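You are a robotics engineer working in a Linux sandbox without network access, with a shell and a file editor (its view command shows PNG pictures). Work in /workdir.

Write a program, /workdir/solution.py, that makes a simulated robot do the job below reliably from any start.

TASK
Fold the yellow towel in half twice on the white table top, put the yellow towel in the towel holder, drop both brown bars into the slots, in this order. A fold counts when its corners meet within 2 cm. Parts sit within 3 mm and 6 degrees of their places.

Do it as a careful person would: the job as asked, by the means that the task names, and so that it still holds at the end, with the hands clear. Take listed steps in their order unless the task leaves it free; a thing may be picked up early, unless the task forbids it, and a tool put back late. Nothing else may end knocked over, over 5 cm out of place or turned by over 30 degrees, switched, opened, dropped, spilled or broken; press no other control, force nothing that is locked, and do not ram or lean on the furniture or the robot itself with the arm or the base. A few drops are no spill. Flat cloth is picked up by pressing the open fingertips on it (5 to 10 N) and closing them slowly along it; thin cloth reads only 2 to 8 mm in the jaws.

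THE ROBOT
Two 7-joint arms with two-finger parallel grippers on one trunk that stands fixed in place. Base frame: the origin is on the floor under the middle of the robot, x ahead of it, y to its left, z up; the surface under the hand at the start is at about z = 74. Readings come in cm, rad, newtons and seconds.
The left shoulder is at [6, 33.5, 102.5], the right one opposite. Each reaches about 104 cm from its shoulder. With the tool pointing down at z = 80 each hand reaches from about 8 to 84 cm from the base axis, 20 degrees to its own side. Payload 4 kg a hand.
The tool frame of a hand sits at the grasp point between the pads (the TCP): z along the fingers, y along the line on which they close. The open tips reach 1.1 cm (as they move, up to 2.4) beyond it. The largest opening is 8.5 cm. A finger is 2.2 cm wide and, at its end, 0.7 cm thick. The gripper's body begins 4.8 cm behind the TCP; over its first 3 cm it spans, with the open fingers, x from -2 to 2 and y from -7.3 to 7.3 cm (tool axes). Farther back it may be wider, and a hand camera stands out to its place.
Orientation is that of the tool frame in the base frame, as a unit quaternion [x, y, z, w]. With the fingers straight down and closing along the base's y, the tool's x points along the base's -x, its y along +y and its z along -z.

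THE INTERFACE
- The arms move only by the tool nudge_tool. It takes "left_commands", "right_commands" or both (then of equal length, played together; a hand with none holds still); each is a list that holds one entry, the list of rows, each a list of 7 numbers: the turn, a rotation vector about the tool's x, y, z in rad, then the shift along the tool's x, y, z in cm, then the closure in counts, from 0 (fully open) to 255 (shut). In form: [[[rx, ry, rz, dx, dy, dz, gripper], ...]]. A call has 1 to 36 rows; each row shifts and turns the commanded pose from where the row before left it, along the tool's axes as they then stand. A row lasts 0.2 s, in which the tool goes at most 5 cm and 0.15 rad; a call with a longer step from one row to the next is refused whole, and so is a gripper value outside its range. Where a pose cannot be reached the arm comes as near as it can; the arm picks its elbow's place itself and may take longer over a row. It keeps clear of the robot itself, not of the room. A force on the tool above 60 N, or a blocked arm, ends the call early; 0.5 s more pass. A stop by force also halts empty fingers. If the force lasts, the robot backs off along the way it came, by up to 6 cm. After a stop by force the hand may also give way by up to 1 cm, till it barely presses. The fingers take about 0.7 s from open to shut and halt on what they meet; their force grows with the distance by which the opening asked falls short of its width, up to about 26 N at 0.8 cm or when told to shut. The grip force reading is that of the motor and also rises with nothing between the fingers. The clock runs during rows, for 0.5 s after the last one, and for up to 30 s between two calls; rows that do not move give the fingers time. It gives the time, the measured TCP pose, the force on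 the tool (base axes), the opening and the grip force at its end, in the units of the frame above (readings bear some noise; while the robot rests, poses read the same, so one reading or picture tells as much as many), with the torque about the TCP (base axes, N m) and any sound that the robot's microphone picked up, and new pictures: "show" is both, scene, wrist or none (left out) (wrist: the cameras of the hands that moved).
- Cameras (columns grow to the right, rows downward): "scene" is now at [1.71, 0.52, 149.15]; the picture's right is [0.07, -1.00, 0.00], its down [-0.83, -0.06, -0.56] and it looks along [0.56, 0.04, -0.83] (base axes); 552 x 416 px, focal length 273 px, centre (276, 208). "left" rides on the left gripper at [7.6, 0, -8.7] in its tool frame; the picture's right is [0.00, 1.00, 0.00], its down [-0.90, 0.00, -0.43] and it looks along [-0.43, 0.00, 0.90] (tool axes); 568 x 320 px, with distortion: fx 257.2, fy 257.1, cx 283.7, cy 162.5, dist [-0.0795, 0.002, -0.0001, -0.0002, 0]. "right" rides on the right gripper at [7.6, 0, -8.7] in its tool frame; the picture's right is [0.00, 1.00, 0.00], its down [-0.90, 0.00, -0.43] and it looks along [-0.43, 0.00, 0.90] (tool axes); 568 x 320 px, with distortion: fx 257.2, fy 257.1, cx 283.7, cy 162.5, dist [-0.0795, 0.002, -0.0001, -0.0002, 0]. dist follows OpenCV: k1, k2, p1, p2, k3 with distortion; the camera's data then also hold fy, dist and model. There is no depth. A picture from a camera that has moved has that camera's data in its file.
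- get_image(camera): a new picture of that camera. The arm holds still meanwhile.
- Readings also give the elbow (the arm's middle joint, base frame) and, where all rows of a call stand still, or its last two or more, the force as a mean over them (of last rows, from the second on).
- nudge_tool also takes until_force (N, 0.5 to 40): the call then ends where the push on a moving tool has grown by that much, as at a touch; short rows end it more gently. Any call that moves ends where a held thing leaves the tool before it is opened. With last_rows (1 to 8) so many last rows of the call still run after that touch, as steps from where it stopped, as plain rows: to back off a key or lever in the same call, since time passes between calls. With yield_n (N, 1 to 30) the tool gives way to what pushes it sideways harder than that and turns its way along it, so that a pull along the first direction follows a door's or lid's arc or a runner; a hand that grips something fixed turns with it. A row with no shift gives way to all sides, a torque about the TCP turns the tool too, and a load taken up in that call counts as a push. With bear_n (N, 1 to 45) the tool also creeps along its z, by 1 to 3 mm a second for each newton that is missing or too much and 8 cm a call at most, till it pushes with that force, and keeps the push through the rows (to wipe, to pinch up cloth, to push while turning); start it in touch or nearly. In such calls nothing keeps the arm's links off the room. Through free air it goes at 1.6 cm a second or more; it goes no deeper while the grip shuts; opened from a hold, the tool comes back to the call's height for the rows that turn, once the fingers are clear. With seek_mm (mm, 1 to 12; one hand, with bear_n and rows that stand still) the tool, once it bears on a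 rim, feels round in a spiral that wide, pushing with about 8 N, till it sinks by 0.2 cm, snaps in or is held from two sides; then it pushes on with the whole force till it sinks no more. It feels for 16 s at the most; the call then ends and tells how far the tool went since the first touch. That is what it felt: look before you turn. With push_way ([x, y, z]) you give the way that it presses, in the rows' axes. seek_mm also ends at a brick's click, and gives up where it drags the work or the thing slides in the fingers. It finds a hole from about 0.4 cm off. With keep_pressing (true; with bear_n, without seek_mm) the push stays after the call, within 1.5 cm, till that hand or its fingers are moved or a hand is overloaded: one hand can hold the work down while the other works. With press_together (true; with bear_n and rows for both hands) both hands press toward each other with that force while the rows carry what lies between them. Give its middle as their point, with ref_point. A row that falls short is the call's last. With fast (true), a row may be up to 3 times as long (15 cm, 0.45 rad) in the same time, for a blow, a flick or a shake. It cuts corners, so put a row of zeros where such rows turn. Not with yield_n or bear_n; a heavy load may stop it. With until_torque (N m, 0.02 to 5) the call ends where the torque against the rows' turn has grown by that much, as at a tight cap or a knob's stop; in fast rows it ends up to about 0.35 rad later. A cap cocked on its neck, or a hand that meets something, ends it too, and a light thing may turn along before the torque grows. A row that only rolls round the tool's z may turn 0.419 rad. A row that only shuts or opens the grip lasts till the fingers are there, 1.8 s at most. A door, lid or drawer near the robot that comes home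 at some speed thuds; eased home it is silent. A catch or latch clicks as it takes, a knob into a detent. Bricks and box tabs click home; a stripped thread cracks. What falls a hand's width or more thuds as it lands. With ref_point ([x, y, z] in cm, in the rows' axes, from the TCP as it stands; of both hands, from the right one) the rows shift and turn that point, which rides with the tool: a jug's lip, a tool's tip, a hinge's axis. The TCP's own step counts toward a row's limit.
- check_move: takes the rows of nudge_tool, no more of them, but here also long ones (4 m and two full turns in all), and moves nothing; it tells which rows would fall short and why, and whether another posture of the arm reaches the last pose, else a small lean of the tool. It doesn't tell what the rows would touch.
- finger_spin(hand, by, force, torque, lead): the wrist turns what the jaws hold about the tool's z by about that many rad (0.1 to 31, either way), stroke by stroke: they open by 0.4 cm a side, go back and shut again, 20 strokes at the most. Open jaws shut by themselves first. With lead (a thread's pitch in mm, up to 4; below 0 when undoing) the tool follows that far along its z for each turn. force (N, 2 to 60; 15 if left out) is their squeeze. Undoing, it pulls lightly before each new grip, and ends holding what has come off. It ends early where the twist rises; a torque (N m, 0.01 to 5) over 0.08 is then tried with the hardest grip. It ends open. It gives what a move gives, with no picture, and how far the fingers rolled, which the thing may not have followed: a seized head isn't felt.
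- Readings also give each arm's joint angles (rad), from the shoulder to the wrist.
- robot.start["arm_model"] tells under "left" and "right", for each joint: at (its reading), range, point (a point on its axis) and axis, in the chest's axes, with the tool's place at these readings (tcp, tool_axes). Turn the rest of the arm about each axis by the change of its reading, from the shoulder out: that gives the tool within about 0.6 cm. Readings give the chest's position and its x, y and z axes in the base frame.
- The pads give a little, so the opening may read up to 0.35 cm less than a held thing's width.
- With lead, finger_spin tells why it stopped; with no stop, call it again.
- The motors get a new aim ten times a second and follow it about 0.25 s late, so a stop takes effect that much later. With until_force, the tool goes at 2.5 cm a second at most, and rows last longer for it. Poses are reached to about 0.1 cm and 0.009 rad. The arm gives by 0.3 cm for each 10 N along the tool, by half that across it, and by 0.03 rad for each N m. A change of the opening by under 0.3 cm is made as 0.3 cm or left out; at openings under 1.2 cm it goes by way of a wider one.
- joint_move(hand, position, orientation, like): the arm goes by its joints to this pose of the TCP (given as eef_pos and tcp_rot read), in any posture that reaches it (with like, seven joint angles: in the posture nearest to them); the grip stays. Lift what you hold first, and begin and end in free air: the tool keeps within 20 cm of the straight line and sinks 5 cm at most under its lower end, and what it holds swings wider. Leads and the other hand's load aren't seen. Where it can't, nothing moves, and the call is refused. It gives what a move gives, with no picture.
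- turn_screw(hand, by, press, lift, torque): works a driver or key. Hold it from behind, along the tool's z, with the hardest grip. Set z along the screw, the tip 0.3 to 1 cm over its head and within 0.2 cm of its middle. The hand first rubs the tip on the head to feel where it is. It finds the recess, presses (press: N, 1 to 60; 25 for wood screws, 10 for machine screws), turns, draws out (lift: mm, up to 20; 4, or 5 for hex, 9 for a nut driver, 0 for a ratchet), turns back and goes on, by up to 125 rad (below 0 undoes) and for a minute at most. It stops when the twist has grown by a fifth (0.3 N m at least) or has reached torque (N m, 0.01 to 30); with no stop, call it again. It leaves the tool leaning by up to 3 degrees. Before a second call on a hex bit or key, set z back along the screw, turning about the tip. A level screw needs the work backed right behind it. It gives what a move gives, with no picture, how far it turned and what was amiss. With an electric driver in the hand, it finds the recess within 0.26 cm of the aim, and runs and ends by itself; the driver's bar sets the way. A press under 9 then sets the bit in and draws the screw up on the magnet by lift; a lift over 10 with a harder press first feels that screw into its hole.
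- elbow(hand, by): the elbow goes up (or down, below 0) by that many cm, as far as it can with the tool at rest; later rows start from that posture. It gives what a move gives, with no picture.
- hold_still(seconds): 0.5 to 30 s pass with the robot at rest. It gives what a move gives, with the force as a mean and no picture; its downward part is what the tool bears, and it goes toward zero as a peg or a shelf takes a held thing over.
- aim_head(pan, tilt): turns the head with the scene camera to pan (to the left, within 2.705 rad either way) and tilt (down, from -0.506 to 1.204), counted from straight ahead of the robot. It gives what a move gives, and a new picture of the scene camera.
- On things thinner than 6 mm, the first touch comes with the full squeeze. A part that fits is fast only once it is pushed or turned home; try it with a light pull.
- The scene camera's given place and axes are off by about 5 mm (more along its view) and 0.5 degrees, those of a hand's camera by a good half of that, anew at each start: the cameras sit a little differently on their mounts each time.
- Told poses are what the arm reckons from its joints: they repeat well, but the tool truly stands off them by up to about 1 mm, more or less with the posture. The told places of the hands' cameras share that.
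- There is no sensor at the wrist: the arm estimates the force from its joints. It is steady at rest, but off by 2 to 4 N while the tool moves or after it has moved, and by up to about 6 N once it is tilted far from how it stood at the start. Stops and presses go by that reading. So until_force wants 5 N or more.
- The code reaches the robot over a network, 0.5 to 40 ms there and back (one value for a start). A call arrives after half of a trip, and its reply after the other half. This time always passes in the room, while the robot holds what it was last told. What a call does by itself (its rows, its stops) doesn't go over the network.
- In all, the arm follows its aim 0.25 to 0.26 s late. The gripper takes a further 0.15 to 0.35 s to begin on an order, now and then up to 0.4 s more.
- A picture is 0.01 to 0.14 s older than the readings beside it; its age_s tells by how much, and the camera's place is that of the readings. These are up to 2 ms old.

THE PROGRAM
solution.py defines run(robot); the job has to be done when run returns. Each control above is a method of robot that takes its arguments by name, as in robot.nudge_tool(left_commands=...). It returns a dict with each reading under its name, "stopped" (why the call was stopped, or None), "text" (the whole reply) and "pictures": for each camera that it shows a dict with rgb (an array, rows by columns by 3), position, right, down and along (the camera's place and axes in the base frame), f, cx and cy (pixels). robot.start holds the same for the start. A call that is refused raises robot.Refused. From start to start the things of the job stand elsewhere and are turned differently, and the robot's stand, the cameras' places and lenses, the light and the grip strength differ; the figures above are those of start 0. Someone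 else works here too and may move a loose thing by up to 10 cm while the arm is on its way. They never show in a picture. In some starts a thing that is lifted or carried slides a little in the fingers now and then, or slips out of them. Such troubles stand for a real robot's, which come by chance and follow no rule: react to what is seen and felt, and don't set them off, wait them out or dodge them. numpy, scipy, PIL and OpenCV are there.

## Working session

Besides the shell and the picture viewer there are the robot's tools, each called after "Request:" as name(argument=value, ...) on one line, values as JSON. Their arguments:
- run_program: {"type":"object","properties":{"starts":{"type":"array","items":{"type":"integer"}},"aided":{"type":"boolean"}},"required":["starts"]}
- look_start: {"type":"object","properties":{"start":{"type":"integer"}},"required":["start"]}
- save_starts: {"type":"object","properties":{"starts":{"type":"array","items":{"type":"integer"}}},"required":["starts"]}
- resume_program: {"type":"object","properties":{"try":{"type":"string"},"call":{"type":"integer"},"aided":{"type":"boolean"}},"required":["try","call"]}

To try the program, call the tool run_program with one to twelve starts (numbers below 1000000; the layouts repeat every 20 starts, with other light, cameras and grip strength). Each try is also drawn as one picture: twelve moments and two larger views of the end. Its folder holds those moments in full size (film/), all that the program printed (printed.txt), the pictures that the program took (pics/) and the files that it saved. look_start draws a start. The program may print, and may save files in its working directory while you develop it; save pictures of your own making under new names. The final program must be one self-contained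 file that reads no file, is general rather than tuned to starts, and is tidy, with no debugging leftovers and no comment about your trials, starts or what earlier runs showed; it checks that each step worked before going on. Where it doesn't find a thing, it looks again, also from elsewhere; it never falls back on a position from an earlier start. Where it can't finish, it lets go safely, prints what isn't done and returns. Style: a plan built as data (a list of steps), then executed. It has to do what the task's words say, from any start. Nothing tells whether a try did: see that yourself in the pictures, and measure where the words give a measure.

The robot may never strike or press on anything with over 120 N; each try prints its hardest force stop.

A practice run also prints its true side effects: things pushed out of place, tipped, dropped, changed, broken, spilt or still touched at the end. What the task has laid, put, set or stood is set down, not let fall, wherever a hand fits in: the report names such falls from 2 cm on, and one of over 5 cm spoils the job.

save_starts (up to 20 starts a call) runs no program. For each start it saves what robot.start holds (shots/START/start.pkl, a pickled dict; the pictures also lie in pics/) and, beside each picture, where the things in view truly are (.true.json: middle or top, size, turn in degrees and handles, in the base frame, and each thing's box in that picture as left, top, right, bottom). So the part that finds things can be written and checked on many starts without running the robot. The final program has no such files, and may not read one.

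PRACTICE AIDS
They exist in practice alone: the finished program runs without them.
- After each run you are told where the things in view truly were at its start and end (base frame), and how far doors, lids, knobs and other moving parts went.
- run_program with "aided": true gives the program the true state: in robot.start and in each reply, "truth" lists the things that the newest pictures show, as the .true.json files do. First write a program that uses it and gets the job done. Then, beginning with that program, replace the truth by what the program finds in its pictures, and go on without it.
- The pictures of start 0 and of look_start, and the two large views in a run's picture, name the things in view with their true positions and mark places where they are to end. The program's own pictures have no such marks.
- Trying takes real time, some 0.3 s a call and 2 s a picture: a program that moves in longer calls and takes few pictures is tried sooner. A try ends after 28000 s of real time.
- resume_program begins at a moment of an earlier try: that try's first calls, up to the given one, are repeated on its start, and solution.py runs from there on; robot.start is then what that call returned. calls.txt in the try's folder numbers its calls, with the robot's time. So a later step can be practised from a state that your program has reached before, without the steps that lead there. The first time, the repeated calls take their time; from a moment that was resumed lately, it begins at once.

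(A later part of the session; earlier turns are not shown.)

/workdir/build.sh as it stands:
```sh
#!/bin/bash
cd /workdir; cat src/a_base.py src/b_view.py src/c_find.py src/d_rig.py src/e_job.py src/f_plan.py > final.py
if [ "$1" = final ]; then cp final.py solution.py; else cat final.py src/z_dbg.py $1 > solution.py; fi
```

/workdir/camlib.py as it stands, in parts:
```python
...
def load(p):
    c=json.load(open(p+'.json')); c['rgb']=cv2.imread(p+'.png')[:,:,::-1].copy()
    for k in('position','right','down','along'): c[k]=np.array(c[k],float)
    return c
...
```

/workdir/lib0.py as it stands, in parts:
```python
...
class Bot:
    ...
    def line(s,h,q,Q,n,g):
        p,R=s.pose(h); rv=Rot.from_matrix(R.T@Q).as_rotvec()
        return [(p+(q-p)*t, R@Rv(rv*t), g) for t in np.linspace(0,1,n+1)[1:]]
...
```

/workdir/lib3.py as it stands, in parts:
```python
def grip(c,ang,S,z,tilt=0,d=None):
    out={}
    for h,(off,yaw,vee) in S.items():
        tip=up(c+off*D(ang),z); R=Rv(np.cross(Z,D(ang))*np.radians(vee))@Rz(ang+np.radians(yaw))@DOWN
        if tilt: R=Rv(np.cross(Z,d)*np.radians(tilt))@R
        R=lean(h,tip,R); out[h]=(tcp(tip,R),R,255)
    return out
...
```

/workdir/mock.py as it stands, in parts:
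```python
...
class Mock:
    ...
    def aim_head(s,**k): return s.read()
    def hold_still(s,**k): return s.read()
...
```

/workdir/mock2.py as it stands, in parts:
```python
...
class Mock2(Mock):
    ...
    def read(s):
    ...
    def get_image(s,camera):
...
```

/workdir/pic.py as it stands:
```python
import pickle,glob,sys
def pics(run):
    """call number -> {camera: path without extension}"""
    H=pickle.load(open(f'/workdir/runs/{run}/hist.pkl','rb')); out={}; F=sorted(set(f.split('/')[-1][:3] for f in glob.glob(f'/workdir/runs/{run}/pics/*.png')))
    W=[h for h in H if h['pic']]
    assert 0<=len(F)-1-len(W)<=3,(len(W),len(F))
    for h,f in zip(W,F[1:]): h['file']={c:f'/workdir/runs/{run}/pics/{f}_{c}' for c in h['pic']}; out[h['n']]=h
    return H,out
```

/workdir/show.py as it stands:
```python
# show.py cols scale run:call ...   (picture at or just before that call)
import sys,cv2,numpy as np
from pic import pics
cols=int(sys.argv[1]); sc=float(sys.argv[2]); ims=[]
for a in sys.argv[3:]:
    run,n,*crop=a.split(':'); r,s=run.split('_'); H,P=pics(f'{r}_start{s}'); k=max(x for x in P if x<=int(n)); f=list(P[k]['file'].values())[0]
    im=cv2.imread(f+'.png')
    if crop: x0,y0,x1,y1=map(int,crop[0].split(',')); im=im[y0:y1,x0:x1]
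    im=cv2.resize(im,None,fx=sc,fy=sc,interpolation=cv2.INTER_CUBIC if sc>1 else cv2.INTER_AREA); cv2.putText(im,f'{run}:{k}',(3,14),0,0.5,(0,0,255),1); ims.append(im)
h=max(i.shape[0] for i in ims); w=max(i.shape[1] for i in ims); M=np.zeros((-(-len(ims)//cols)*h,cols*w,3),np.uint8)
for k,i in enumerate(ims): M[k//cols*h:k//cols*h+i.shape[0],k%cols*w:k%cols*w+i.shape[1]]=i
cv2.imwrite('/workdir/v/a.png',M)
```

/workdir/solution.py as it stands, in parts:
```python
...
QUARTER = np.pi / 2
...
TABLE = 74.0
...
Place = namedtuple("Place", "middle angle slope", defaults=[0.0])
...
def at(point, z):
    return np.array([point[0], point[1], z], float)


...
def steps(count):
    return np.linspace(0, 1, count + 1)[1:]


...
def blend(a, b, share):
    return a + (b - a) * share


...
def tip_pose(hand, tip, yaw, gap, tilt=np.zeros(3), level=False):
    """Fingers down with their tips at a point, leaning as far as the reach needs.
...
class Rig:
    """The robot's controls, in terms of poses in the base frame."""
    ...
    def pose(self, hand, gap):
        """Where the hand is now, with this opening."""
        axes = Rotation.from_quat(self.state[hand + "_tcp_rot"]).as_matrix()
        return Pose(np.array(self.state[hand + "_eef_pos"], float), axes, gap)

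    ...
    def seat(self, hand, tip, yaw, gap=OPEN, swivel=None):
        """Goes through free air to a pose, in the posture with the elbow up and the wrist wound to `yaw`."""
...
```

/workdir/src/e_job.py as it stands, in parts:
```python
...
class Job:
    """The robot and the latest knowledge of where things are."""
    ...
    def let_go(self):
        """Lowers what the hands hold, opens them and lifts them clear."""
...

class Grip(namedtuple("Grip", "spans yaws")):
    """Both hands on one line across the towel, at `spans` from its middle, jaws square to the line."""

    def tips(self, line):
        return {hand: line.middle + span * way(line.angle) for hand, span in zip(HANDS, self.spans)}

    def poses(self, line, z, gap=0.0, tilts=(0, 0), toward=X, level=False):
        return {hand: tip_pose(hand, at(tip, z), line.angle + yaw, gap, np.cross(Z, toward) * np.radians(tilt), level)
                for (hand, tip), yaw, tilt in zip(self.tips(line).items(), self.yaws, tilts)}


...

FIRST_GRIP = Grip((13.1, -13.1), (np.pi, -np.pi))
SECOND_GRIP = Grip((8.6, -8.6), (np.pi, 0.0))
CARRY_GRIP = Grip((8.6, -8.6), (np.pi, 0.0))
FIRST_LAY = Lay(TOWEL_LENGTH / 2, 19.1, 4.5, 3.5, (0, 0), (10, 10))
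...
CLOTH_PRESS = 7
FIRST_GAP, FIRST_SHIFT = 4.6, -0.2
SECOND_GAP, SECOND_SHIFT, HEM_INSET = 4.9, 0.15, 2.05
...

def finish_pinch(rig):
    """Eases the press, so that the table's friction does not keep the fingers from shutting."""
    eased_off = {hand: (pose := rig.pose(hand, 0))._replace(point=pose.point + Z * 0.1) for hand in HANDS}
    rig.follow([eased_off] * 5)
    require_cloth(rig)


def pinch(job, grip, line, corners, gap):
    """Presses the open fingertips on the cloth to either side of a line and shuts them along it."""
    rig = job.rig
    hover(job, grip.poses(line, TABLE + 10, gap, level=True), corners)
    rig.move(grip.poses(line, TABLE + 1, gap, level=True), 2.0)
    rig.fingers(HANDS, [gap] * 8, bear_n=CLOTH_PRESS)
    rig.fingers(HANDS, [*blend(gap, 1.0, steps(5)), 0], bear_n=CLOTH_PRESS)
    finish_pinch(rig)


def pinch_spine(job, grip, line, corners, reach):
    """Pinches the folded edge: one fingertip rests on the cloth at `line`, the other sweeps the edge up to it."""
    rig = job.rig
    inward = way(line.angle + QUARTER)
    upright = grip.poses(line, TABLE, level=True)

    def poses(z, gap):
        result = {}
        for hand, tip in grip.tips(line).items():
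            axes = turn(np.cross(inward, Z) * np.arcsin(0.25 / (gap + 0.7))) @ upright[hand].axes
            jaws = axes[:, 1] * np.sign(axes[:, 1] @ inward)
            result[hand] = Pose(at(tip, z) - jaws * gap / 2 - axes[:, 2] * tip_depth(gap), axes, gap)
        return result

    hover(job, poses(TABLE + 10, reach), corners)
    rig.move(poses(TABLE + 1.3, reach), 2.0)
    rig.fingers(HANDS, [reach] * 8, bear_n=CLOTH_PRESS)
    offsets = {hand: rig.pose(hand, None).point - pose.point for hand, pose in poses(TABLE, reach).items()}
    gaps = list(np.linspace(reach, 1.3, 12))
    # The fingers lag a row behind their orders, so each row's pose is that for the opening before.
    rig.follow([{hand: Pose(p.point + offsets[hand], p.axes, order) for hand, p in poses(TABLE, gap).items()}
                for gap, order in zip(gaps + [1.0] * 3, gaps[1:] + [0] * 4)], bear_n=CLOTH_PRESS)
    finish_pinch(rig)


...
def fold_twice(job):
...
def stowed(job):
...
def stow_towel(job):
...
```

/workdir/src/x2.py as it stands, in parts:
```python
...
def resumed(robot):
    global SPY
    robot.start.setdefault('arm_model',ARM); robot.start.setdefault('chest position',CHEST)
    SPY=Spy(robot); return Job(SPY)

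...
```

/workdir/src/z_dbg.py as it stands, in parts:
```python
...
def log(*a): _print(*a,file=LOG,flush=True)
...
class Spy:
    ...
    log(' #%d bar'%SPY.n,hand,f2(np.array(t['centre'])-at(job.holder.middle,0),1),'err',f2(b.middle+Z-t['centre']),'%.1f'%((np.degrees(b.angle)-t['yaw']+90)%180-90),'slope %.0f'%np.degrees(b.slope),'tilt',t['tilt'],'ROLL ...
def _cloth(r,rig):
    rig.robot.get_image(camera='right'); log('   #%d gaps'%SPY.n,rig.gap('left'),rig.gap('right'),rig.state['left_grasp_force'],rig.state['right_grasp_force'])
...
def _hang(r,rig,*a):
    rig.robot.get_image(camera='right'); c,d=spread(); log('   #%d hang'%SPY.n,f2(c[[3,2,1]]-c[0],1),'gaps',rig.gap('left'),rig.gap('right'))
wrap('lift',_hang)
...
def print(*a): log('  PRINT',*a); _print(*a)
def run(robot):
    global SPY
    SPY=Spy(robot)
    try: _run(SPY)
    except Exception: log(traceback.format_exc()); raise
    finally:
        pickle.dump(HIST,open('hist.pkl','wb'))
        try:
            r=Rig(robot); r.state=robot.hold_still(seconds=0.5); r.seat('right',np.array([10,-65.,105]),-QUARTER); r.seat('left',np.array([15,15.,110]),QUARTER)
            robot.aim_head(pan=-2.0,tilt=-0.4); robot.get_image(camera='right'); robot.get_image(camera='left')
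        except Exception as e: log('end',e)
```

```bash
cd /workdir && for s in 7 10 14 15 19; do echo == $s; grep -E "gaps|towel s|stowed" runs/020_start$s/log.txt | cut -c1-150| sed -n '6,20p' | grep -v "^ #48\|^ #72"; done; python3 show.py 3 1 020_7:56 020_10:56 020_19:56 020_7:58 020_10:58 020_19:58
```

```text
== 7
   #56 gaps 0.35 0.39 29.6 33.6
   #58 hang [[0.7,-0.2,-0.1],[0.7,-3.4,-0.2],[0.1,-3.5,-0.1]] gaps 0.35 0.39
 #68 towel sides [20.8,15.2,21.4,15.2] mid-err [0.0,-0.1] own [[0.6,-0.1,-0.2],[0.5,-0.5,-0.4],[0.0,-1.0,-0.5]] F1 0.6 0.7 M 1.1 top 75.7
   #80 gaps 0.35 0.94 6.1 38.1
   #82 hang [[0.8,-0.1,-0.4],[1.1,-1.3,-1.6],[0.7,-1.4,-1.6]] gaps 0.35 0.9
 #97 stowed True M 1.0 mid [0.0,1.8] top 76.7
== 10
   #56 gaps 0.4 0.24 25.0 40.5
   #58 hang [[0.6,-0.9,-0.2],[1.1,-3.1,-0.8],[0.3,-3.6,-0.4]] gaps 0.4 0.24
 #68 towel sides [20.5,15.4,22.3,15.3] mid-err [-0.5,-0.3] own [[0.2,-0.4,-0.2],[0.4,-0.5,-0.4],[-0.3,-2.3,-0.4]] F1 0.5 1.9 M 2.4 top 76.8
   #80 gaps 0.72 0.43 13.6 8.6
   #82 hang [[-0.7,-0.1,0.2],[-1.3,-2.1,-0.5],[-1.1,-2.4,-0.5]] gaps 0.55 0.36
 #97 stowed True M 1.6 mid [1.0,1.8] top 76.9
== 14
   #56 gaps 0.48 0.4 9.0 30.7
   #58 hang [[0.4,-0.2,-0.2],[0.7,-3.0,-0.3],[0.2,-3.0,-0.1]] gaps 0.48 0.4
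 #68 towel sides [21.0,15.2,21.4,15.3] mid-err [-0.3,-0.1] own [[0.1,-0.3,-0.2],[0.4,-0.6,-0.4],[-0.2,-1.1,-0.5]] F1 0.4 0.8 M 1.2 top 75.6
   #80 gaps 0.92 1.03 30.8 29.1
   #82 hang [[10.9,1.4,-6.8],[10.4,1.0,-6.8],[0.6,-1.2,-1.8]] gaps 0.36 0.96
 #97 stowed True M 12.3 mid [2.8,2.3] top 79.2
== 15
   #56 gaps 0.42 0.49 26.5 27.3
   #58 hang [[1.1,-0.5,-1.8],[1.2,-0.8,-1.7],[1.1,-1.0,-1.7]] gaps 0.34 0.49
 #68 towel sides [21.4,16.0,20.9,15.5] mid-err [-0.5,0.1] own [[1.0,1.5,-0.1],[1.0,1.2,-0.3],[1.0,0.6,-0.5]] F1 1.8 0.6 M 1.8 top 75.9
   #80 gaps 0.95 0.61 27.0 8.5
   #82 hang [[0.9,-0.3,-2.0],[0.8,-0.5,-1.9],[1.2,-0.6,-2.7]] gaps 0.91 0.46
 #97 stowed True M 2.4 mid [-0.9,1.6] top 77.1
== 19
   #56 gaps 0.32 0.32 37.1 25.8
   #58 hang [[-0.2,-0.7,-0.7],[0.0,-1.8,-0.7],[-0.9,-2.0,-0.2]] gaps 0.32 0.32
 #68 towel sides [20.0,15.4,21.2,15.6] mid-err [-0.0,-0.1] own [[-0.2,0.1,-0.1],[-0.5,-1.0,-0.2],[-1.4,-3.0,-0.2]] F1 0.2 2.2 M 3.3 top 77.9
   #80 gaps 0.68 0.44 15.1 8.6
   #82 hang [[1.1,-0.6,-1.6],[0.5,-0.8,-1.5],[-0.4,-0.7,0.0]] gaps 0.44 0.44
 #97 stowed True M 2.4 mid [0.2,2.0] top 77.4
```

View /workdir/v/a.png

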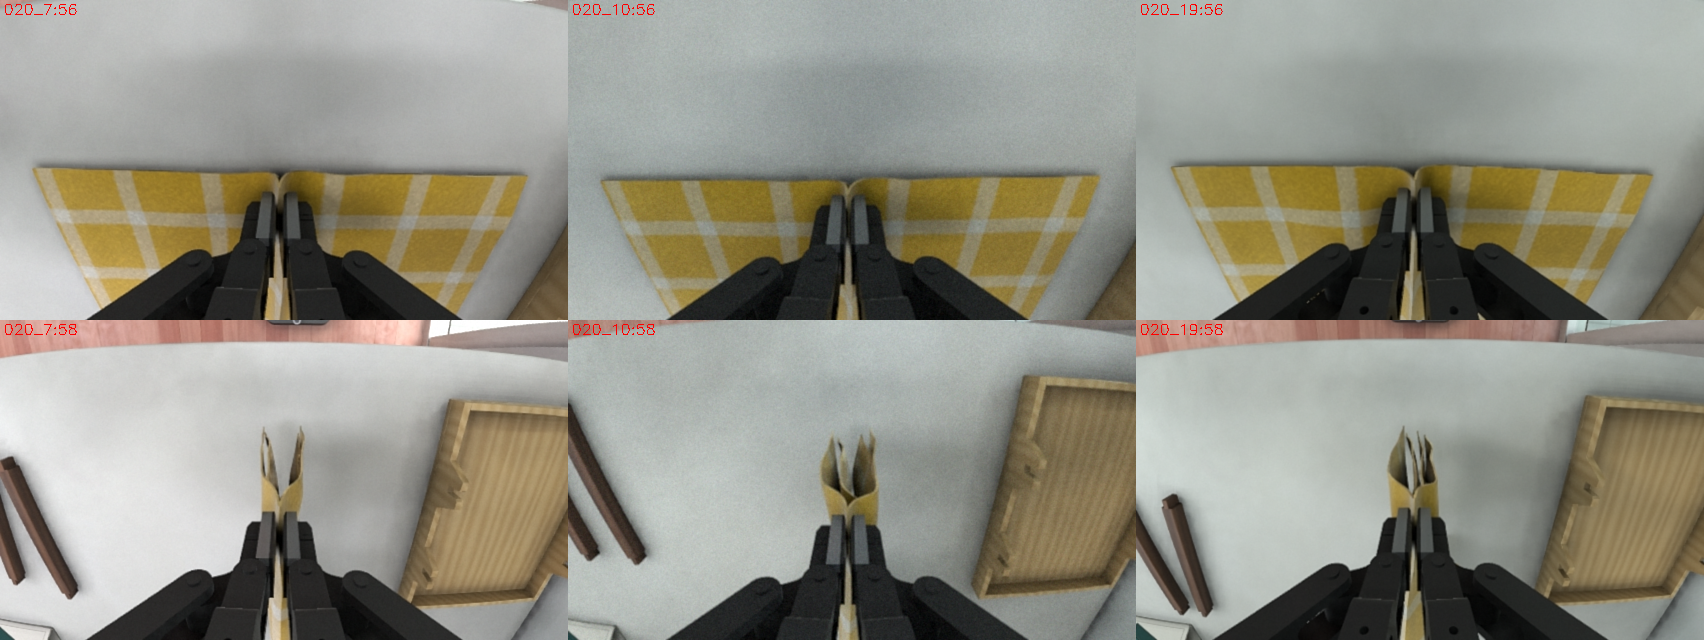

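```bash
cd /workdir && python3 - <<'E'
import pickle,numpy as np,collections
D=collections.defaultdict(list)
for s in (7,10,14,19,0,3):
    H=pickle.load(open(f'runs/020_start{s}/hist.pkl','rb'))
    for h in H:
        for hand in('left','right'):
            c=h['kw'].get(hand+'_commands')
            if c: D[round(8.5*(1-c[0][-1][6]/255),2)].append((h['r'][hand+'_finger_gap'],h['r'][hand+'_grasp_force']))
for k in sorted(D): a=np.array(D[k]); print(k,len(a),np.round(np.percentile(a[:,0],[0,50,100]),2),np.round(np.percentile(a[:,1],[0,50,100]),1))
E
cat mkres.py; sed -n '44,70p' runs/020_start10/calls.txt | cut -c1-120
```

```text
0.0 171 [0.04 0.32 1.03] [ 0.2 17.8 41.4]
3.4 24 [3.37 3.43 3.48] [0.  0.1 1.2]
3.8 60 [3.74 3.8  3.84] [0.  0.1 0.2]
4.0 23 [3.96 4.04 4.08] [0.  0.1 1.4]
4.3 12 [4.28 4.32 4.33] [0.  0.1 1.5]
4.6 12 [4.63 4.64 4.68] [0.  0.1 1.6]
4.9 6 [4.88 4.92 4.96] [0.  0.  1.8]
5.2 24 [5.19 5.24 5.33] [0.  0.1 2.5]
8.5 56 [8.46 8.51 8.52] [0.  0.1 0.2]
# mkres.py RUN_START -> prints code that gives a resumed run its arm model
import sys,pickle
s=sys.argv[1].split('_')[1]
import glob
f=glob.glob(f'shots/{s}/start.pkl') or glob.glob('shots/0/start.pkl')
S=pickle.load(open(f[0],'rb'))
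print('ARM=%r\nCHEST=%r'%(S['arm_model'],S['chest position']))
print('''def resumed(robot):
    global SPY
    robot.start.setdefault('arm_model',ARM); robot.start.setdefault('chest position',CHEST)
    SPY=Spy(robot); return Job(SPY)
''')
44 82.7 s get_image
45 83.5 s joint_move
46 84.4 s joint_move
47 85.4 s hold_still
48 85.4 s get_image
49 88.3 s nudge_tool
50 89.3 s hold_still
51 89.3 s get_image
52 90.9 s nudge_tool
53 93.0 s nudge_tool
54 96.5 s nudge_tool
55 98.1 s nudge_tool
56 98.1 s get_image
57 101.3 s nudge_tool
58 101.4 s get_image
59 105.5 s nudge_tool
60 111.6 s nudge_tool
61 113.1 s nudge_tool
62 115.1 s nudge_tool
63 117.4 s joint_move
64 119.2 s nudge_tool
65 121.3 s joint_move
66 122.7 s nudge_tool
67 123.7 s hold_still
68 123.7 s get_image
69 124.5 s joint_move
70 125.3 s joint_move
```

```bash
cd /workdir && python3 - <<'E'
s=open('src/e_job.py').read()
s=s.replace('''class Grip(namedtuple("Grip", "spans yaws")):
    """Both hands on one line across the towel, at `spans` from its middle, jaws square to the line."""
''','''class Grip(namedtuple("Grip", "spans yaws hold")):
    """Both hands on one line across the towel, at `spans` from its middle, jaws square to the line.

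    `hold` is the opening that holds the layers without crushing them together.
    """
''')
s=s.replace('''    def poses(self, line, z, gap=0.0, tilts=(0, 0), toward=X, level=False):
        return {hand: tip_pose(hand, at(tip, z), line.angle + yaw, gap, np.cross(Z, toward) * np.radians(tilt), level)
''','''    def poses(self, line, z, gap=None, tilts=(0, 0), toward=X, level=False):
        gap = gap or self.hold
        return {hand: tip_pose(hand, at(tip, z), line.angle + yaw, gap, np.cross(Z, toward) * np.radians(tilt), level)
''')
s=s.replace('(np.pi, -np.pi))','(np.pi, -np.pi), 0.0)').replace('SECOND_GRIP = Grip((8.6, -8.6), (np.pi, 0.0))','SECOND_GRIP = Grip((8.6, -8.6), (np.pi, 0.0), 0.5)').replace('CARRY_GRIP = Grip((8.6, -8.6), (np.pi, 0.0))','CARRY_GRIP = Grip((8.6, -8.6), (np.pi, 0.0), 0.5)')
s=s.replace('def finish_pinch(rig):','def finish_pinch(rig, grip):').replace('rig.pose(hand, 0))._replace','rig.pose(hand, grip.hold))._replace').replace('    finish_pinch(rig)','    finish_pinch(rig, grip)')
s=s.replace('[*blend(gap, 1.0, steps(5)), 0]','[*blend(gap, 1.2, steps(5)), grip.hold]').replace('gaps[1:] + [0] * 4','gaps[1:] + [grip.hold] * 4')
s=s.replace('FIRST_GAP, FIRST_SHIFT = 4.6, -0.2','FIRST_GAP, FIRST_SHIFT = 4.2, -0.1')
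open('src/e_job.py','w').write(s)
s=open('src/z_dbg.py').read()
s=s.replace('def _cloth(r,rig):','def _cloth(r,rig,*a):').replace("'gaps',rig.gap('left'),rig.gap('right'))","'gaps',rig.gap('left'),rig.gap('right'),rig.state['left_grasp_force'],rig.state['right_grasp_force'])")
a=s.index('        try:\n            r=Rig(robot)')
s=s[:a]+'''        away(robot)
def away(robot):
    try:
        r=Rig(robot); r.state=robot.hold_still(seconds=0.5); r.seat('right',np.array([15,-70.,105]),-QUARTER); r.seat('left',np.array([15,15.,110]),QUARTER)
        robot.get_image(camera='right'); robot.get_image(camera='left'); robot.aim_head(pan=2.0,tilt=-0.4)
    except Exception as e: log('end',e)
'''
open('src/z_dbg.py','w').write(s)
E
cat > mkres2.py <<'E'
# mkres2.py run_start:call ... -> header with resumed(robot) that restores the job's knowledge
import sys,pickle,re,numpy as np
S=pickle.load(open('shots/0/start.pkl','rb')); T={}
for a in sys.argv[1:]:
    name,n=a.split(':'); r,s=name.split('_'); d=f'runs/{r}_start{s}'; H=pickle.load(open(d+'/hist.pkl','rb')); h=H[int(n)-1]; L=open(d+'/log.txt').read()
    mt=re.search(r'mount (\[.*?\]) (\[.*?\])',L); ho=re.findall(r'holder \[.*?\] (\S+) \S+ (\[.*?\])',L)[-1]
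    tw=[t for x in H[:int(n)] for t in x['r'].get('truth',[]) if t['name']=='yellow towel' and 'centre' in t][-1]
    T[name]=(list(h['r']['left_eef_pos'])+[h['r']['t']],np.r_[np.radians(eval(mt[1])),eval(mt[2])].round(5).tolist(),eval(ho[1]),float(ho[0]),tw['centre'])
print('ARM=%r\nCHEST=%r\nSTATES=%r'%(S['arm_model'],S['chest position'],T))
print('''def resumed(robot):
    global SPY
    robot.start.setdefault('arm_model',ARM); robot.start.setdefault('chest position',CHEST)
    SPY=Spy(robot); job=Job(SPY)
    name=min(STATES,key=lambda k:np.linalg.norm(np.array(STATES[k][0][:3])-robot.start['left_eef_pos'])); _,m,h,a,t=STATES[name]
    job.rig.mounts['left']=np.array(m); job.holder=Place(at(h,TABLE),np.radians(a)); job.towel=at(t,TABLE)
    job.bench=at(job.holder.middle+[np.clip(50-h[0],-1.5,7),-30.5,0],TABLE); log(name); return job,name
''')
E
python3 mkres2.py 020_0:48 020_3:48 020_7:48 020_10:48 020_14:48 020_19:48 020_15:48 > src/r1.py
cat > src/x4b.py <<'E'
def run(robot):
    global SECOND_GAP,SECOND_SHIFT,SECOND_GRIP,CARRY_GRIP,HEM_INSET
    job,name=resumed(robot)
    SECOND_GAP,SECOND_SHIFT,HEM_INSET,h2,h3=v=VAR.get(name,VAR[0]); log('VAR',v)
    SECOND_GRIP=SECOND_GRIP._replace(hold=h2); CARRY_GRIP=CARRY_GRIP._replace(hold=h3)
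    try:
        TAG[0]='fold again'; fold_twice(job); TAG[0]='put'; stow_towel(job); stowed(job)
    except (Trouble,robot.Refused) as e: log('trouble',e); job.let_go()
    pickle.dump(HIST,open('hist.pkl','wb')); away(robot)
E
echo "VAR={0:(4.0,0.15,2.3,0.5,0.5),'020_10':(4.0,-0.25,2.05,0.5,0.5),'020_19':(4.9,0.15,2.05,0.5,0.5)}" > src/var.py
./build.sh "src/r1.py src/var.py src/x4b.py"; python3 -c "import ast;ast.parse(open('solution.py').read())"
```

```text
Traceback (most recent call last):
  File "/workdir/mkres2.py", line 8, in <module>
    T[name]=(list(h['r']['left_eef_pos'])+[h['r']['t']],np.r_[np.radians(eval(mt[1])),eval(mt[2])].round(5).tolist(),eval(ho[1]),float(ho[0]),tw['centre'])
                  ~~~~~~^^^^^^^^^^^^^^^^
KeyError: 'left_eef_pos'
```

Request:
resume_program(try="020_start10", call=48, aided=true)

```text
start 10: the program crashed; ended at 85 s after 0 calls; force stops 0; side effects: none; picture: runs/021_start10/film.png
truly, at the start (base frame, cm): yellow towel middle [49.3, -10.2, 74.1], its own corners [[62.6, 11.5, 74.1], [33.4, 9.6, 74.1], [36.0, -31.7, 74.1], [65.3, -30.1, 74.1]], 100% lying open; white table top top [63.5, -31.5, 74.0], turned 90.0 degrees; towel holder top [49.0, 25.5, 74.8], turned 90.0 degrees; holder bar middle [46.4, -37.8, 75.0], turned -172.0 degrees; holder bar middle [46.1, -45.5, 75.0], turned -175.0 degrees; towel holder middle [49.0, 25.5, 77.0], turned -90.0 degrees; teal mailer left inner wall middle [43.5, -53.8, 74.1], turned to 0.0 degrees (shut 90.0, open 0.0); teal mailer left wall top middle [43.5, -56.7, 74.1], turned to 0.0 degrees (shut 90.0, open 0.0); teal mailer left back ear middle [51.4, -60.4, 74.1], turned to 0.0 degrees (shut 90.0, open 0.0); teal mailer left outer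 wall middle [43.5, -59.7, 74.1], turned to -0.0 degrees (shut 90.0, open 0.0); teal mailer left lid wing middle [59.6, -61.6, 74.1], turned to 0.0 degrees (shut 90.0, open 0.0); teal mailer left front ear middle [35.6, -60.4, 74.1], turned to -0.0 degrees (shut 90.0, open 0.0)
truly, at the end (base frame, cm): yellow towel middle [49.3, -4.8, 74.2], its own corners [[39.1, 10.1, 74.2], [39.2, -19.9, 74.3], [39.7, -19.5, 74.1], [39.8, 10.2, 74.1]], 51% lying open; white table top top [63.5, -31.5, 74.0], turned 90.0 degrees; towel holder top [49.0, 25.5, 74.8], turned 90.0 degrees; holder bar middle [46.4, -37.8, 75.0], turned -172.0 degrees; holder bar middle [46.1, -45.5, 75.0], turned -175.0 degrees; teal mailer left inner wall middle [43.5, -53.8, 74.1], turned to 0.0 degrees (shut 90.0, open 0.0); teal mailer left wall top middle [43.5, -56.7, 74.1], turned to 0.0 degrees (shut 90.0, open 0.0); teal mailer left outer wall middle [43.5, -59.7, 74.1], turned to -0.0 degrees (shut 90.0, open 0.0); towel holder middle [49.0, 25.5, 77.0], turned -90.0 degrees; teal mailer left front ear middle [35.6, -60.4, 74.1], turned to -0.0 degrees (shut 90.0, open 0.0); teal mailer left back ear middle [51.4, -60.4, 74.1], turned to 0.0 degrees (shut 90.0, open 0.0); teal mailer left lid wing middle [59.6, -61.6, 74.1], turned to 0.0 degrees (shut 90.0, open 0.0); teal mailer middle [43.5, -71.0, 74.1], turned -90.0 degrees; teal mailer front wall middle [35.5, -71.0, 74.1], turned to 0.0 degrees (shut 90.0, open 0.0)
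truly, parts that move: teal mailer left inner wall turns from 90 (shut) to 0 (open) degrees: 0 at the start, 0 to 0 on the way, 0 at the end; teal mailer left wall top turns from 90 (shut) to 0 (open) degrees: 0 at the start, 0 to 0 on the way, 0 at the end; teal mailer left back ear turns from 90 (shut) to 0 (open) degrees: 0 at the start, 0 to 0 on the way, 0 at the end; teal mailer left outer wall turns from 90 (shut) to 0 (open) degrees: -0 at the start, -0 to -0 on the way, -0 at the end; teal mailer left lid wing turns from 90 (shut) to 0 (open) degrees: 0 at the start, 0 to 0 on the way, 0 at the end; teal mailer left front ear turns from 90 (shut) to 0 (open) degrees: -0 at the start, -0 to -0 on the way, -0 at the end; teal mailer front wall turns from 90 (shut) to 0 (open) degrees: 0 at the start, 0 to 0 on the way, 0 at the end; teal mailer back wall turns from 90 (shut) to 0 (open) degrees: -0 at the start, -0 to -0 on the way, -0 at the end
Traceback (most recent call last):
  File "solution.py", line 1149, in run
    job,name=resumed(robot)
             ^^^^^^^
NameError: name 'resumed' is not defined
```

Request:
resume_program(try="020_start19", call=48, aided=true)

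```text
start 19: the program crashed; ended at 83 s after 0 calls; force stops 0; side effects: none; picture: runs/022_start19/film.png
truly, at the start (base frame, cm): yellow towel middle [51.5, -7.7, 74.1], its own corners [[64.4, 14.3, 74.1], [35.2, 11.8, 74.1], [38.6, -29.4, 74.1], [67.8, -27.3, 74.1]], 100% lying open; white table top top [68.5, -26.5, 74.0], turned 90.0 degrees; towel holder top [54.0, 30.5, 74.8], turned 90.0 degrees; holder bar middle [63.5, -36.1, 75.0], turned 171.0 degrees; holder bar middle [63.6, -43.4, 75.0], turned -178.0 degrees; teal mailer left inner wall middle [48.5, -48.8, 74.1], turned to 0.0 degrees (shut 90.0, open 0.0); teal mailer left wall top middle [48.5, -51.7, 74.1], turned to 0.0 degrees (shut 90.0, open 0.0); teal mailer left outer wall middle [48.5, -54.7, 74.1], turned to -0.0 degrees (shut 90.0, open 0.0); teal mailer left back ear middle [56.4, -55.4, 74.1], turned to 0.0 degrees (shut 90.0, open 0.0); teal mailer left lid wing middle [64.6, -56.6, 74.1], turned to 0.0 degrees (shut 90.0, open 0.0); teal mailer left front ear middle [40.6, -55.4, 74.1], turned to -0.0 degrees (shut 90.0, open 0.0); towel holder middle [54.0, 30.5, 77.0], turned -90.0 degrees; teal mailer back wall middle [56.6, -66.0, 74.1], turned to -0.0 degrees (shut 90.0, open 0.0); teal mailer middle [48.5, -66.0, 74.1], turned -90.0 degrees; teal mailer lid middle [64.5, -66.0, 74.1], turned to -0.0 degrees (shut 90.0, open 0.0); teal mailer front wall middle [40.5, -66.0, 74.1], turned to 0.0 degrees (shut 90.0, open 0.0)
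truly, at the end (base frame, cm): yellow towel middle [52.1, -0.3, 74.2], its own corners [[41.7, 14.6, 74.2], [41.9, -15.4, 74.2], [43.0, -15.3, 74.1], [42.2, 14.3, 74.1]], 49% lying open; white table top top [68.5, -26.5, 74.0], turned 90.0 degrees; towel holder top [54.0, 30.5, 74.8], turned 90.0 degrees; holder bar middle [63.5, -36.1, 75.0], turned 171.0 degrees; holder bar middle [63.6, -43.4, 75.0], turned -178.0 degrees; teal mailer left inner wall middle [48.5, -48.8, 74.1], turned to 0.0 degrees (shut 90.0, open 0.0); teal mailer left wall top middle [48.5, -51.7, 74.1], turned to 0.0 degrees (shut 90.0, open 0.0); teal mailer left outer wall middle [48.5, -54.7, 74.1], turned to -0.0 degrees (shut 90.0, open 0.0); teal mailer left front ear middle [40.6, -55.4, 74.1], turned to -0.0 degrees (shut 90.0, open 0.0); towel holder middle [54.0, 30.5, 77.0], turned -90.0 degrees; teal mailer left back ear middle [56.4, -55.4, 74.1], turned to 0.0 degrees (shut 90.0, open 0.0); teal mailer left lid wing middle [64.6, -56.6, 74.1], turned to 0.0 degrees (shut 90.0, open 0.0); teal mailer front wall middle [40.5, -66.0, 74.1], turned to 0.0 degrees (shut 90.0, open 0.0); teal mailer middle [48.5, -66.0, 74.1], turned -90.0 degrees
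truly, parts that move: teal mailer left inner wall turns from 90 (shut) to 0 (open) degrees: 0 at the start, 0 to 0 on the way, 0 at the end; teal mailer left wall top turns from 90 (shut) to 0 (open) degrees: 0 at the start, 0 to 0 on the way, 0 at the end; teal mailer left outer wall turns from 90 (shut) to 0 (open) degrees: -0 at the start, -0 to -0 on the way, -0 at the end; teal mailer left back ear turns from 90 (shut) to 0 (open) degrees: 0 at the start, 0 to 0 on the way, 0 at the end; teal mailer left lid wing turns from 90 (shut) to 0 (open) degrees: 0 at the start, 0 to 0 on the way, 0 at the end; teal mailer left front ear turns from 90 (shut) to 0 (open) degrees: -0 at the start, -0 to -0 on the way, -0 at the end; teal mailer back wall turns from 90 (shut) to 0 (open) degrees: -0 at the start, -0 to -0 on the way, -0 at the end; teal mailer lid turns from 90 (shut) to 0 (open) degrees: -0 at the start, -0 to -0 on the way, -0 at the end
Traceback (most recent call last):
  File "solution.py", line 1149, in run
    job,name=resumed(robot)
             ^^^^^^^
NameError: name 'resumed' is not defined
```

```bash
cd /workdir; for d in $(ls -d runs/02[1-9]*); do echo == $d; cut -c1-150 $d/log.txt; done
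```

```text
== runs/021_start10
== runs/022_start19
```

```bash
cd /workdir && python3 mkres2.py 020_0:47 020_3:47 020_7:47 020_10:47 020_14:47 020_19:47 020_15:47 > src/r1.py && ./build.sh "src/r1.py src/var.py src/x4b.py" && grep -c "def resumed" solution.py; cat > last.sh <<'E'
#!/bin/bash
# last.sh N : logs of the last N run folders
for d in $(ls -d /workdir/runs/* | tail -$1); do echo == ${d##*/}; grep -v "holder \[" $d/log.txt | cut -c1-${2:-150}; done
E
chmod +x last.sh
```

```text
1
```

Request:
resume_program(try="020_start10", call=47, aided=true)

```text
start 10: the program ran to its end; ended at 170 s after 47 calls; force stops 0; side effects: none; picture: runs/023_start10/film.png
truly, at the start (base frame, cm): yellow towel middle [49.3, -10.2, 74.1], its own corners [[62.6, 11.5, 74.1], [33.4, 9.6, 74.1], [36.0, -31.7, 74.1], [65.3, -30.1, 74.1]], 100% lying open; white table top top [63.5, -31.5, 74.0], turned 90.0 degrees; towel holder top [49.0, 25.5, 74.8], turned 90.0 degrees; holder bar middle [46.4, -37.8, 75.0], turned -172.0 degrees; holder bar middle [46.1, -45.5, 75.0], turned -175.0 degrees; towel holder middle [49.0, 25.5, 77.0], turned -90.0 degrees; teal mailer left inner wall middle [43.5, -53.8, 74.1], turned to 0.0 degrees (shut 90.0, open 0.0); teal mailer left wall top middle [43.5, -56.7, 74.1], turned to 0.0 degrees (shut 90.0, open 0.0); teal mailer left back ear middle [51.4, -60.4, 74.1], turned to 0.0 degrees (shut 90.0, open 0.0); teal mailer left outer wall middle [43.5, -59.7, 74.1], turned to -0.0 degrees (shut 90.0, open 0.0); teal mailer left lid wing middle [59.6, -61.6, 74.1], turned to 0.0 degrees (shut 90.0, open 0.0); teal mailer left front ear middle [35.6, -60.4, 74.1], turned to -0.0 degrees (shut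 90.0, open 0.0)
truly, at the end (base frame, cm): yellow towel middle [47.0, -4.1, 74.4], its own corners [[36.6, 2.5, 74.6], [36.9, 2.2, 74.1], [37.2, 3.0, 74.2], [37.1, 2.7, 74.5]], 26% lying open; towel holder top [49.0, 25.5, 74.8], turned 90.0 degrees; teal mailer front wall middle [35.5, -71.0, 74.1], turned to 0.0 degrees (shut 90.0, open 0.0); teal mailer left front ear middle [35.6, -60.4, 74.1], turned to -0.0 degrees (shut 90.0, open 0.0); teal mailer right front ear middle [35.6, -81.6, 74.1], turned to -0.0 degrees (shut 90.0, open 0.0); teal mailer middle [43.5, -71.0, 74.1], turned -90.0 degrees; teal mailer left outer wall middle [43.5, -59.7, 74.1], turned to -0.0 degrees (shut 90.0, open 0.0); teal mailer right outer wall middle [43.5, -82.2, 74.1], turned to -0.0 degrees (shut 90.0, open 0.0); teal mailer left wall top middle [43.5, -56.7, 74.1], turned to 0.0 degrees (shut 90.0, open 0.0)
truly, parts that move: teal mailer left inner wall turns from 90 (shut) to 0 (open) degrees: 0 at the start, 0 to 0 on the way, 0 at the end; teal mailer left wall top turns from 90 (shut) to 0 (open) degrees: 0 at the start, 0 to 0 on the way, 0 at the end; teal mailer left back ear turns from 90 (shut) to 0 (open) degrees: 0 at the start, 0 to 0 on the way, 0 at the end; teal mailer left outer wall turns from 90 (shut) to 0 (open) degrees: -0 at the start, -0 to -0 on the way, -0 at the end; teal mailer left lid wing turns from 90 (shut) to 0 (open) degrees: 0 at the start, 0 to 0 on the way, 0 at the end; teal mailer left front ear turns from 90 (shut) to 0 (open) degrees: -0 at the start, -0 to -0 on the way, -0 at the end; teal mailer front wall turns from 90 (shut) to 0 (open) degrees: 0 at the start, 0 to 0 on the way, 0 at the end; teal mailer back wall turns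 from 90 (shut) to 0 (open) degrees: -0 at the start, -0 to -0 on the way, -0 at the end
```

Request:
resume_program(try="020_start19", call=47, aided=true)

```text
start 19: the program ran to its end; ended at 147 s after 30 calls; force stops 1, the hardest at 60 N; side effects: none; picture: runs/024_start19/film.png
truly, at the start (base frame, cm): yellow towel middle [51.5, -7.7, 74.1], its own corners [[64.4, 14.3, 74.1], [35.2, 11.8, 74.1], [38.6, -29.4, 74.1], [67.8, -27.3, 74.1]], 100% lying open; white table top top [68.5, -26.5, 74.0], turned 90.0 degrees; towel holder top [54.0, 30.5, 74.8], turned 90.0 degrees; holder bar middle [63.5, -36.1, 75.0], turned 171.0 degrees; holder bar middle [63.6, -43.4, 75.0], turned -178.0 degrees; teal mailer left inner wall middle [48.5, -48.8, 74.1], turned to 0.0 degrees (shut 90.0, open 0.0); teal mailer left wall top middle [48.5, -51.7, 74.1], turned to 0.0 degrees (shut 90.0, open 0.0); teal mailer left outer wall middle [48.5, -54.7, 74.1], turned to -0.0 degrees (shut 90.0, open 0.0); teal mailer left back ear middle [56.4, -55.4, 74.1], turned to 0.0 degrees (shut 90.0, open 0.0); teal mailer left lid wing middle [64.6, -56.6, 74.1], turned to 0.0 degrees (shut 90.0, open 0.0); teal mailer left front ear middle [40.6, -55.4, 74.1], turned to -0.0 degrees (shut 90.0, open 0.0); towel holder middle [54.0, 30.5, 77.0], turned -90.0 degrees; teal mailer back wall middle [56.6, -66.0, 74.1], turned to -0.0 degrees (shut 90.0, open 0.0); teal mailer middle [48.5, -66.0, 74.1], turned -90.0 degrees; teal mailer lid middle [64.5, -66.0, 74.1], turned to -0.0 degrees (shut 90.0, open 0.0); teal mailer front wall middle [40.5, -66.0, 74.1], turned to 0.0 degrees (shut 90.0, open 0.0)
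truly, at the end (base frame, cm): yellow towel middle [51.3, 4.1, 74.4], its own corners [[41.0, 11.2, 74.4], [40.7, 8.8, 74.1], [41.2, 10.8, 74.1], [41.1, 11.2, 74.2]], 26% lying open; towel holder top [54.0, 30.5, 74.8], turned 90.0 degrees; teal mailer front wall middle [40.5, -66.0, 74.1], turned to 0.0 degrees (shut 90.0, open 0.0); teal mailer right front ear middle [40.6, -76.6, 74.1], turned to -0.0 degrees (shut 90.0, open 0.0); teal mailer left front ear middle [40.6, -55.4, 74.1], turned to -0.0 degrees (shut 90.0, open 0.0)
truly, parts that move: teal mailer left inner wall turns from 90 (shut) to 0 (open) degrees: 0 at the start, 0 to 0 on the way, 0 at the end; teal mailer left wall top turns from 90 (shut) to 0 (open) degrees: 0 at the start, 0 to 0 on the way, 0 at the end; teal mailer left outer wall turns from 90 (shut) to 0 (open) degrees: -0 at the start, -0 to -0 on the way, -0 at the end; teal mailer left back ear turns from 90 (shut) to 0 (open) degrees: 0 at the start, 0 to 0 on the way, 0 at the end; teal mailer left lid wing turns from 90 (shut) to 0 (open) degrees: 0 at the start, 0 to 0 on the way, 0 at the end; teal mailer left front ear turns from 90 (shut) to 0 (open) degrees: -0 at the start, -0 to -0 on the way, -0 at the end; teal mailer back wall turns from 90 (shut) to 0 (open) degrees: -0 at the start, -0 to -0 on the way, -0 at the end; teal mailer lid turns from 90 (shut) to 0 (open) degrees: -0 at the start, -0 to -0 on the way, -0 at the end
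```

```bash
cd /workdir; ./last.sh 2
```

```text
== 023_start10
020_10
VAR (4.0, -0.25, 2.05, 0.5, 0.5)
 #4 towel sides [20.2,29.7,20.8,29.3] mid-err [-0.3,-0.1] own [[0.7,0.1,-0.1],[0.6,-29.6,-0.1],[0.1,-30.0,0.1]] F1 0.7 0.7 M 30.1 top 75.4
   #12 gaps 0.48 0.4 11.8 3.9
   #14 hang [[0.6,-0.2,0.0],[0.8,-1.5,-0.4],[0.4,-1.6,-0.3]] gaps 0.48 0.36 11.6 3.8
 #24 towel sides [20.6,14.9,21.6,15.0] mid-err [-0.4,-0.3] own [[0.3,-0.2,-0.2],[0.4,-0.3,-0.4],[-0.1,-1.4,-0.5]] F1 0.4 1.2 M 1.5 top 75.9
   #32 gaps 0.96 0.89 31.1 24.9
   #33 STOP stopped in row 6 (left hand): the held thing left the tool; the commanded pose is now the measured one
trouble stopped in row 6 (left hand): the held thing left the tool; the commanded pose is now the measured one
== 024_start19
020_19
VAR (4.9, 0.15, 2.05, 0.5, 0.5)
 #4 towel sides [20.1,29.5,20.4,29.5] mid-err [-0.0,-0.1] own [[0.5,-0.3,-0.1],[1.3,-29.9,-0.1],[0.2,-30.0,0.0]] F1 0.6 1.1 M 30.0 top 75.5
   #12 gaps 0.47 0.36 8.4 9.3
   #14 hang [[0.3,-0.4,-0.3],[0.6,-1.8,-0.2],[0.0,-2.0,0.2]] gaps 0.47 0.36 8.3 9.5
   #16 STOP stopped in row 28 (left hand): the force on the tool passed its limit at 60 N (the readings are from after the
trouble stopped in row 28 (left hand): the force on the tool passed its limit at 60 N (the readings are from after the stop); the commanded pose is no
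```

```bash
cd /workdir && python3 - <<'E'
import pickle,numpy as np
H=pickle.load(open('runs/024_start19/hist.pkl','rb'))
for h in H[14:18]:
    r=h['r']; print(h['n'],h['name'],len(h['kw'].get('left_commands',[[]])[0]),[ (k,r[k]) for k in('left_eef_pos','left_force','left_elbow','right_eef_pos','right_force','right_elbow','left_joint angles')]); print(r['text'][:300] if r['stopped'] else '')
H=pickle.load(open('runs/020_start19/hist.pkl','rb'))
for h in H[58:60]:
    r=h['r']; print(h['n'],h['name'],len(h['kw'].get('left_commands',[[]])[0]),[ (k,r[k]) for k in('left_eef_pos','left_force','left_elbow','right_eef_pos','right_force','right_elbow','left_joint angles')])
E
ls runs/024_start19/film
```

```text
15 nudge_tool 18 [('left_eef_pos', [61.11, 16.13, 94.44]), ('left_force', [1.2, -1.3, -1.0]), ('left_elbow', [34.6, 31.0, 133.31]), ('right_eef_pos', [43.88, 16.01, 94.24]), ('right_force', [-0.1, 0.9, 1.5]), ('right_elbow', [33.9, -13.5, 127.3]), ('left_joint angles', [0.089, 0.756, -0.428, 1.133, 0.297, 1.312, -0.483])]

16 nudge_tool 28 [('left_eef_pos', [61.19, -2.24, 77.06]), ('left_force', [0.8, 0.0, 1.0]), ('left_elbow', [39.89, 13.88, 118.5]), ('right_eef_pos', [43.89, -2.38, 77.08]), ('right_force', [-0.2, 2.4, 1.8]), ('right_elbow', [38.82, -29.52, 128.6]), ('left_joint angles', [0.529, 1.185, -0.29, 0.771, 0.394, 1.311, -0.778])]
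t: 114.6
left_eef_pos: [61.19, -2.24, 77.06]
left_tcp_rot: [0.997, 0.001, 0.0, -0.071]
left_force: [0.8, 0.0, 1.0]
left_torque: [0.16, 0.03, -0.27]
left_finger_gap: 0.47
left_grasp_force: 8.3
left_joint angles: [0.529, 1.185, -0.29, 0.771, 0.394, 1.311, -0.778]
left_elbow: [39.89, 13.88, 118.5]
righ
17 nudge_tool 1 [('left_eef_pos', [61.21, -2.16, 76.93]), ('left_force', [0.6, -0.4, 0.6]), ('left_elbow', [39.9, 13.89, 118.41]), ('right_eef_pos', [43.9, -2.25, 77.05]), ('right_force', [-0.1, 1.5, 1.6]), ('right_elbow', [38.8, -29.4, 128.62]), ('left_joint angles', [0.529, 1.187, -0.29, 0.771, 0.394, 1.311, -0.778])]

18 nudge_tool 2 [('left_eef_pos', [61.21, -2.15, 76.92]), ('left_force', [0.6, -0.5, 0.3]), ('left_elbow', [39.9, 13.89, 118.41]), ('right_eef_pos', [43.89, -2.25, 77.05]), ('right_force', [0.4, 2.0, 0.3]), ('right_elbow', [38.8, -29.4, 128.62]), ('left_joint angles', [0.529, 1.187, -0.288, 0.771, 0.394, 1.311, -0.778])]

59 nudge_tool 18 [('left_eef_pos', [61.23, 16.14, 94.33]), ('left_force', [-0.8, -1.6, 0.0]), ('left_elbow', [34.69, 31.19, 133.2]), ('right_eef_pos', [44.0, 16.01, 94.39]), ('right_force', [1.9, 1.6, 1.3]), ('right_elbow', [33.8, -13.62, 127.41]), ('left_joint angles', [0.086, 0.759, -0.435, 1.133, 0.3, 1.309, -0.489])]
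60 nudge_tool 28 [('left_eef_pos', [61.18, -4.48, 76.98]), ('left_force', [-1.0, 0.2, 1.8]), ('left_elbow', [39.58, 11.29, 115.6]), ('right_eef_pos', [43.97, -4.38, 77.04]), ('right_force', [2.7, 2.3, 2.6]), ('right_elbow', [38.7, -32.19, 128.99]), ('left_joint angles', [0.588, 1.258, -0.279, 0.6, 0.401, 1.429, -0.773])]
00_0s.png
01_14s.png
02_31s.png
03_43s.png
04_55s.png
05_72s.png
06_83s.png
07_100s.png
08_115s.png
09_129s.png
10_144s.png
11_147s.png
```

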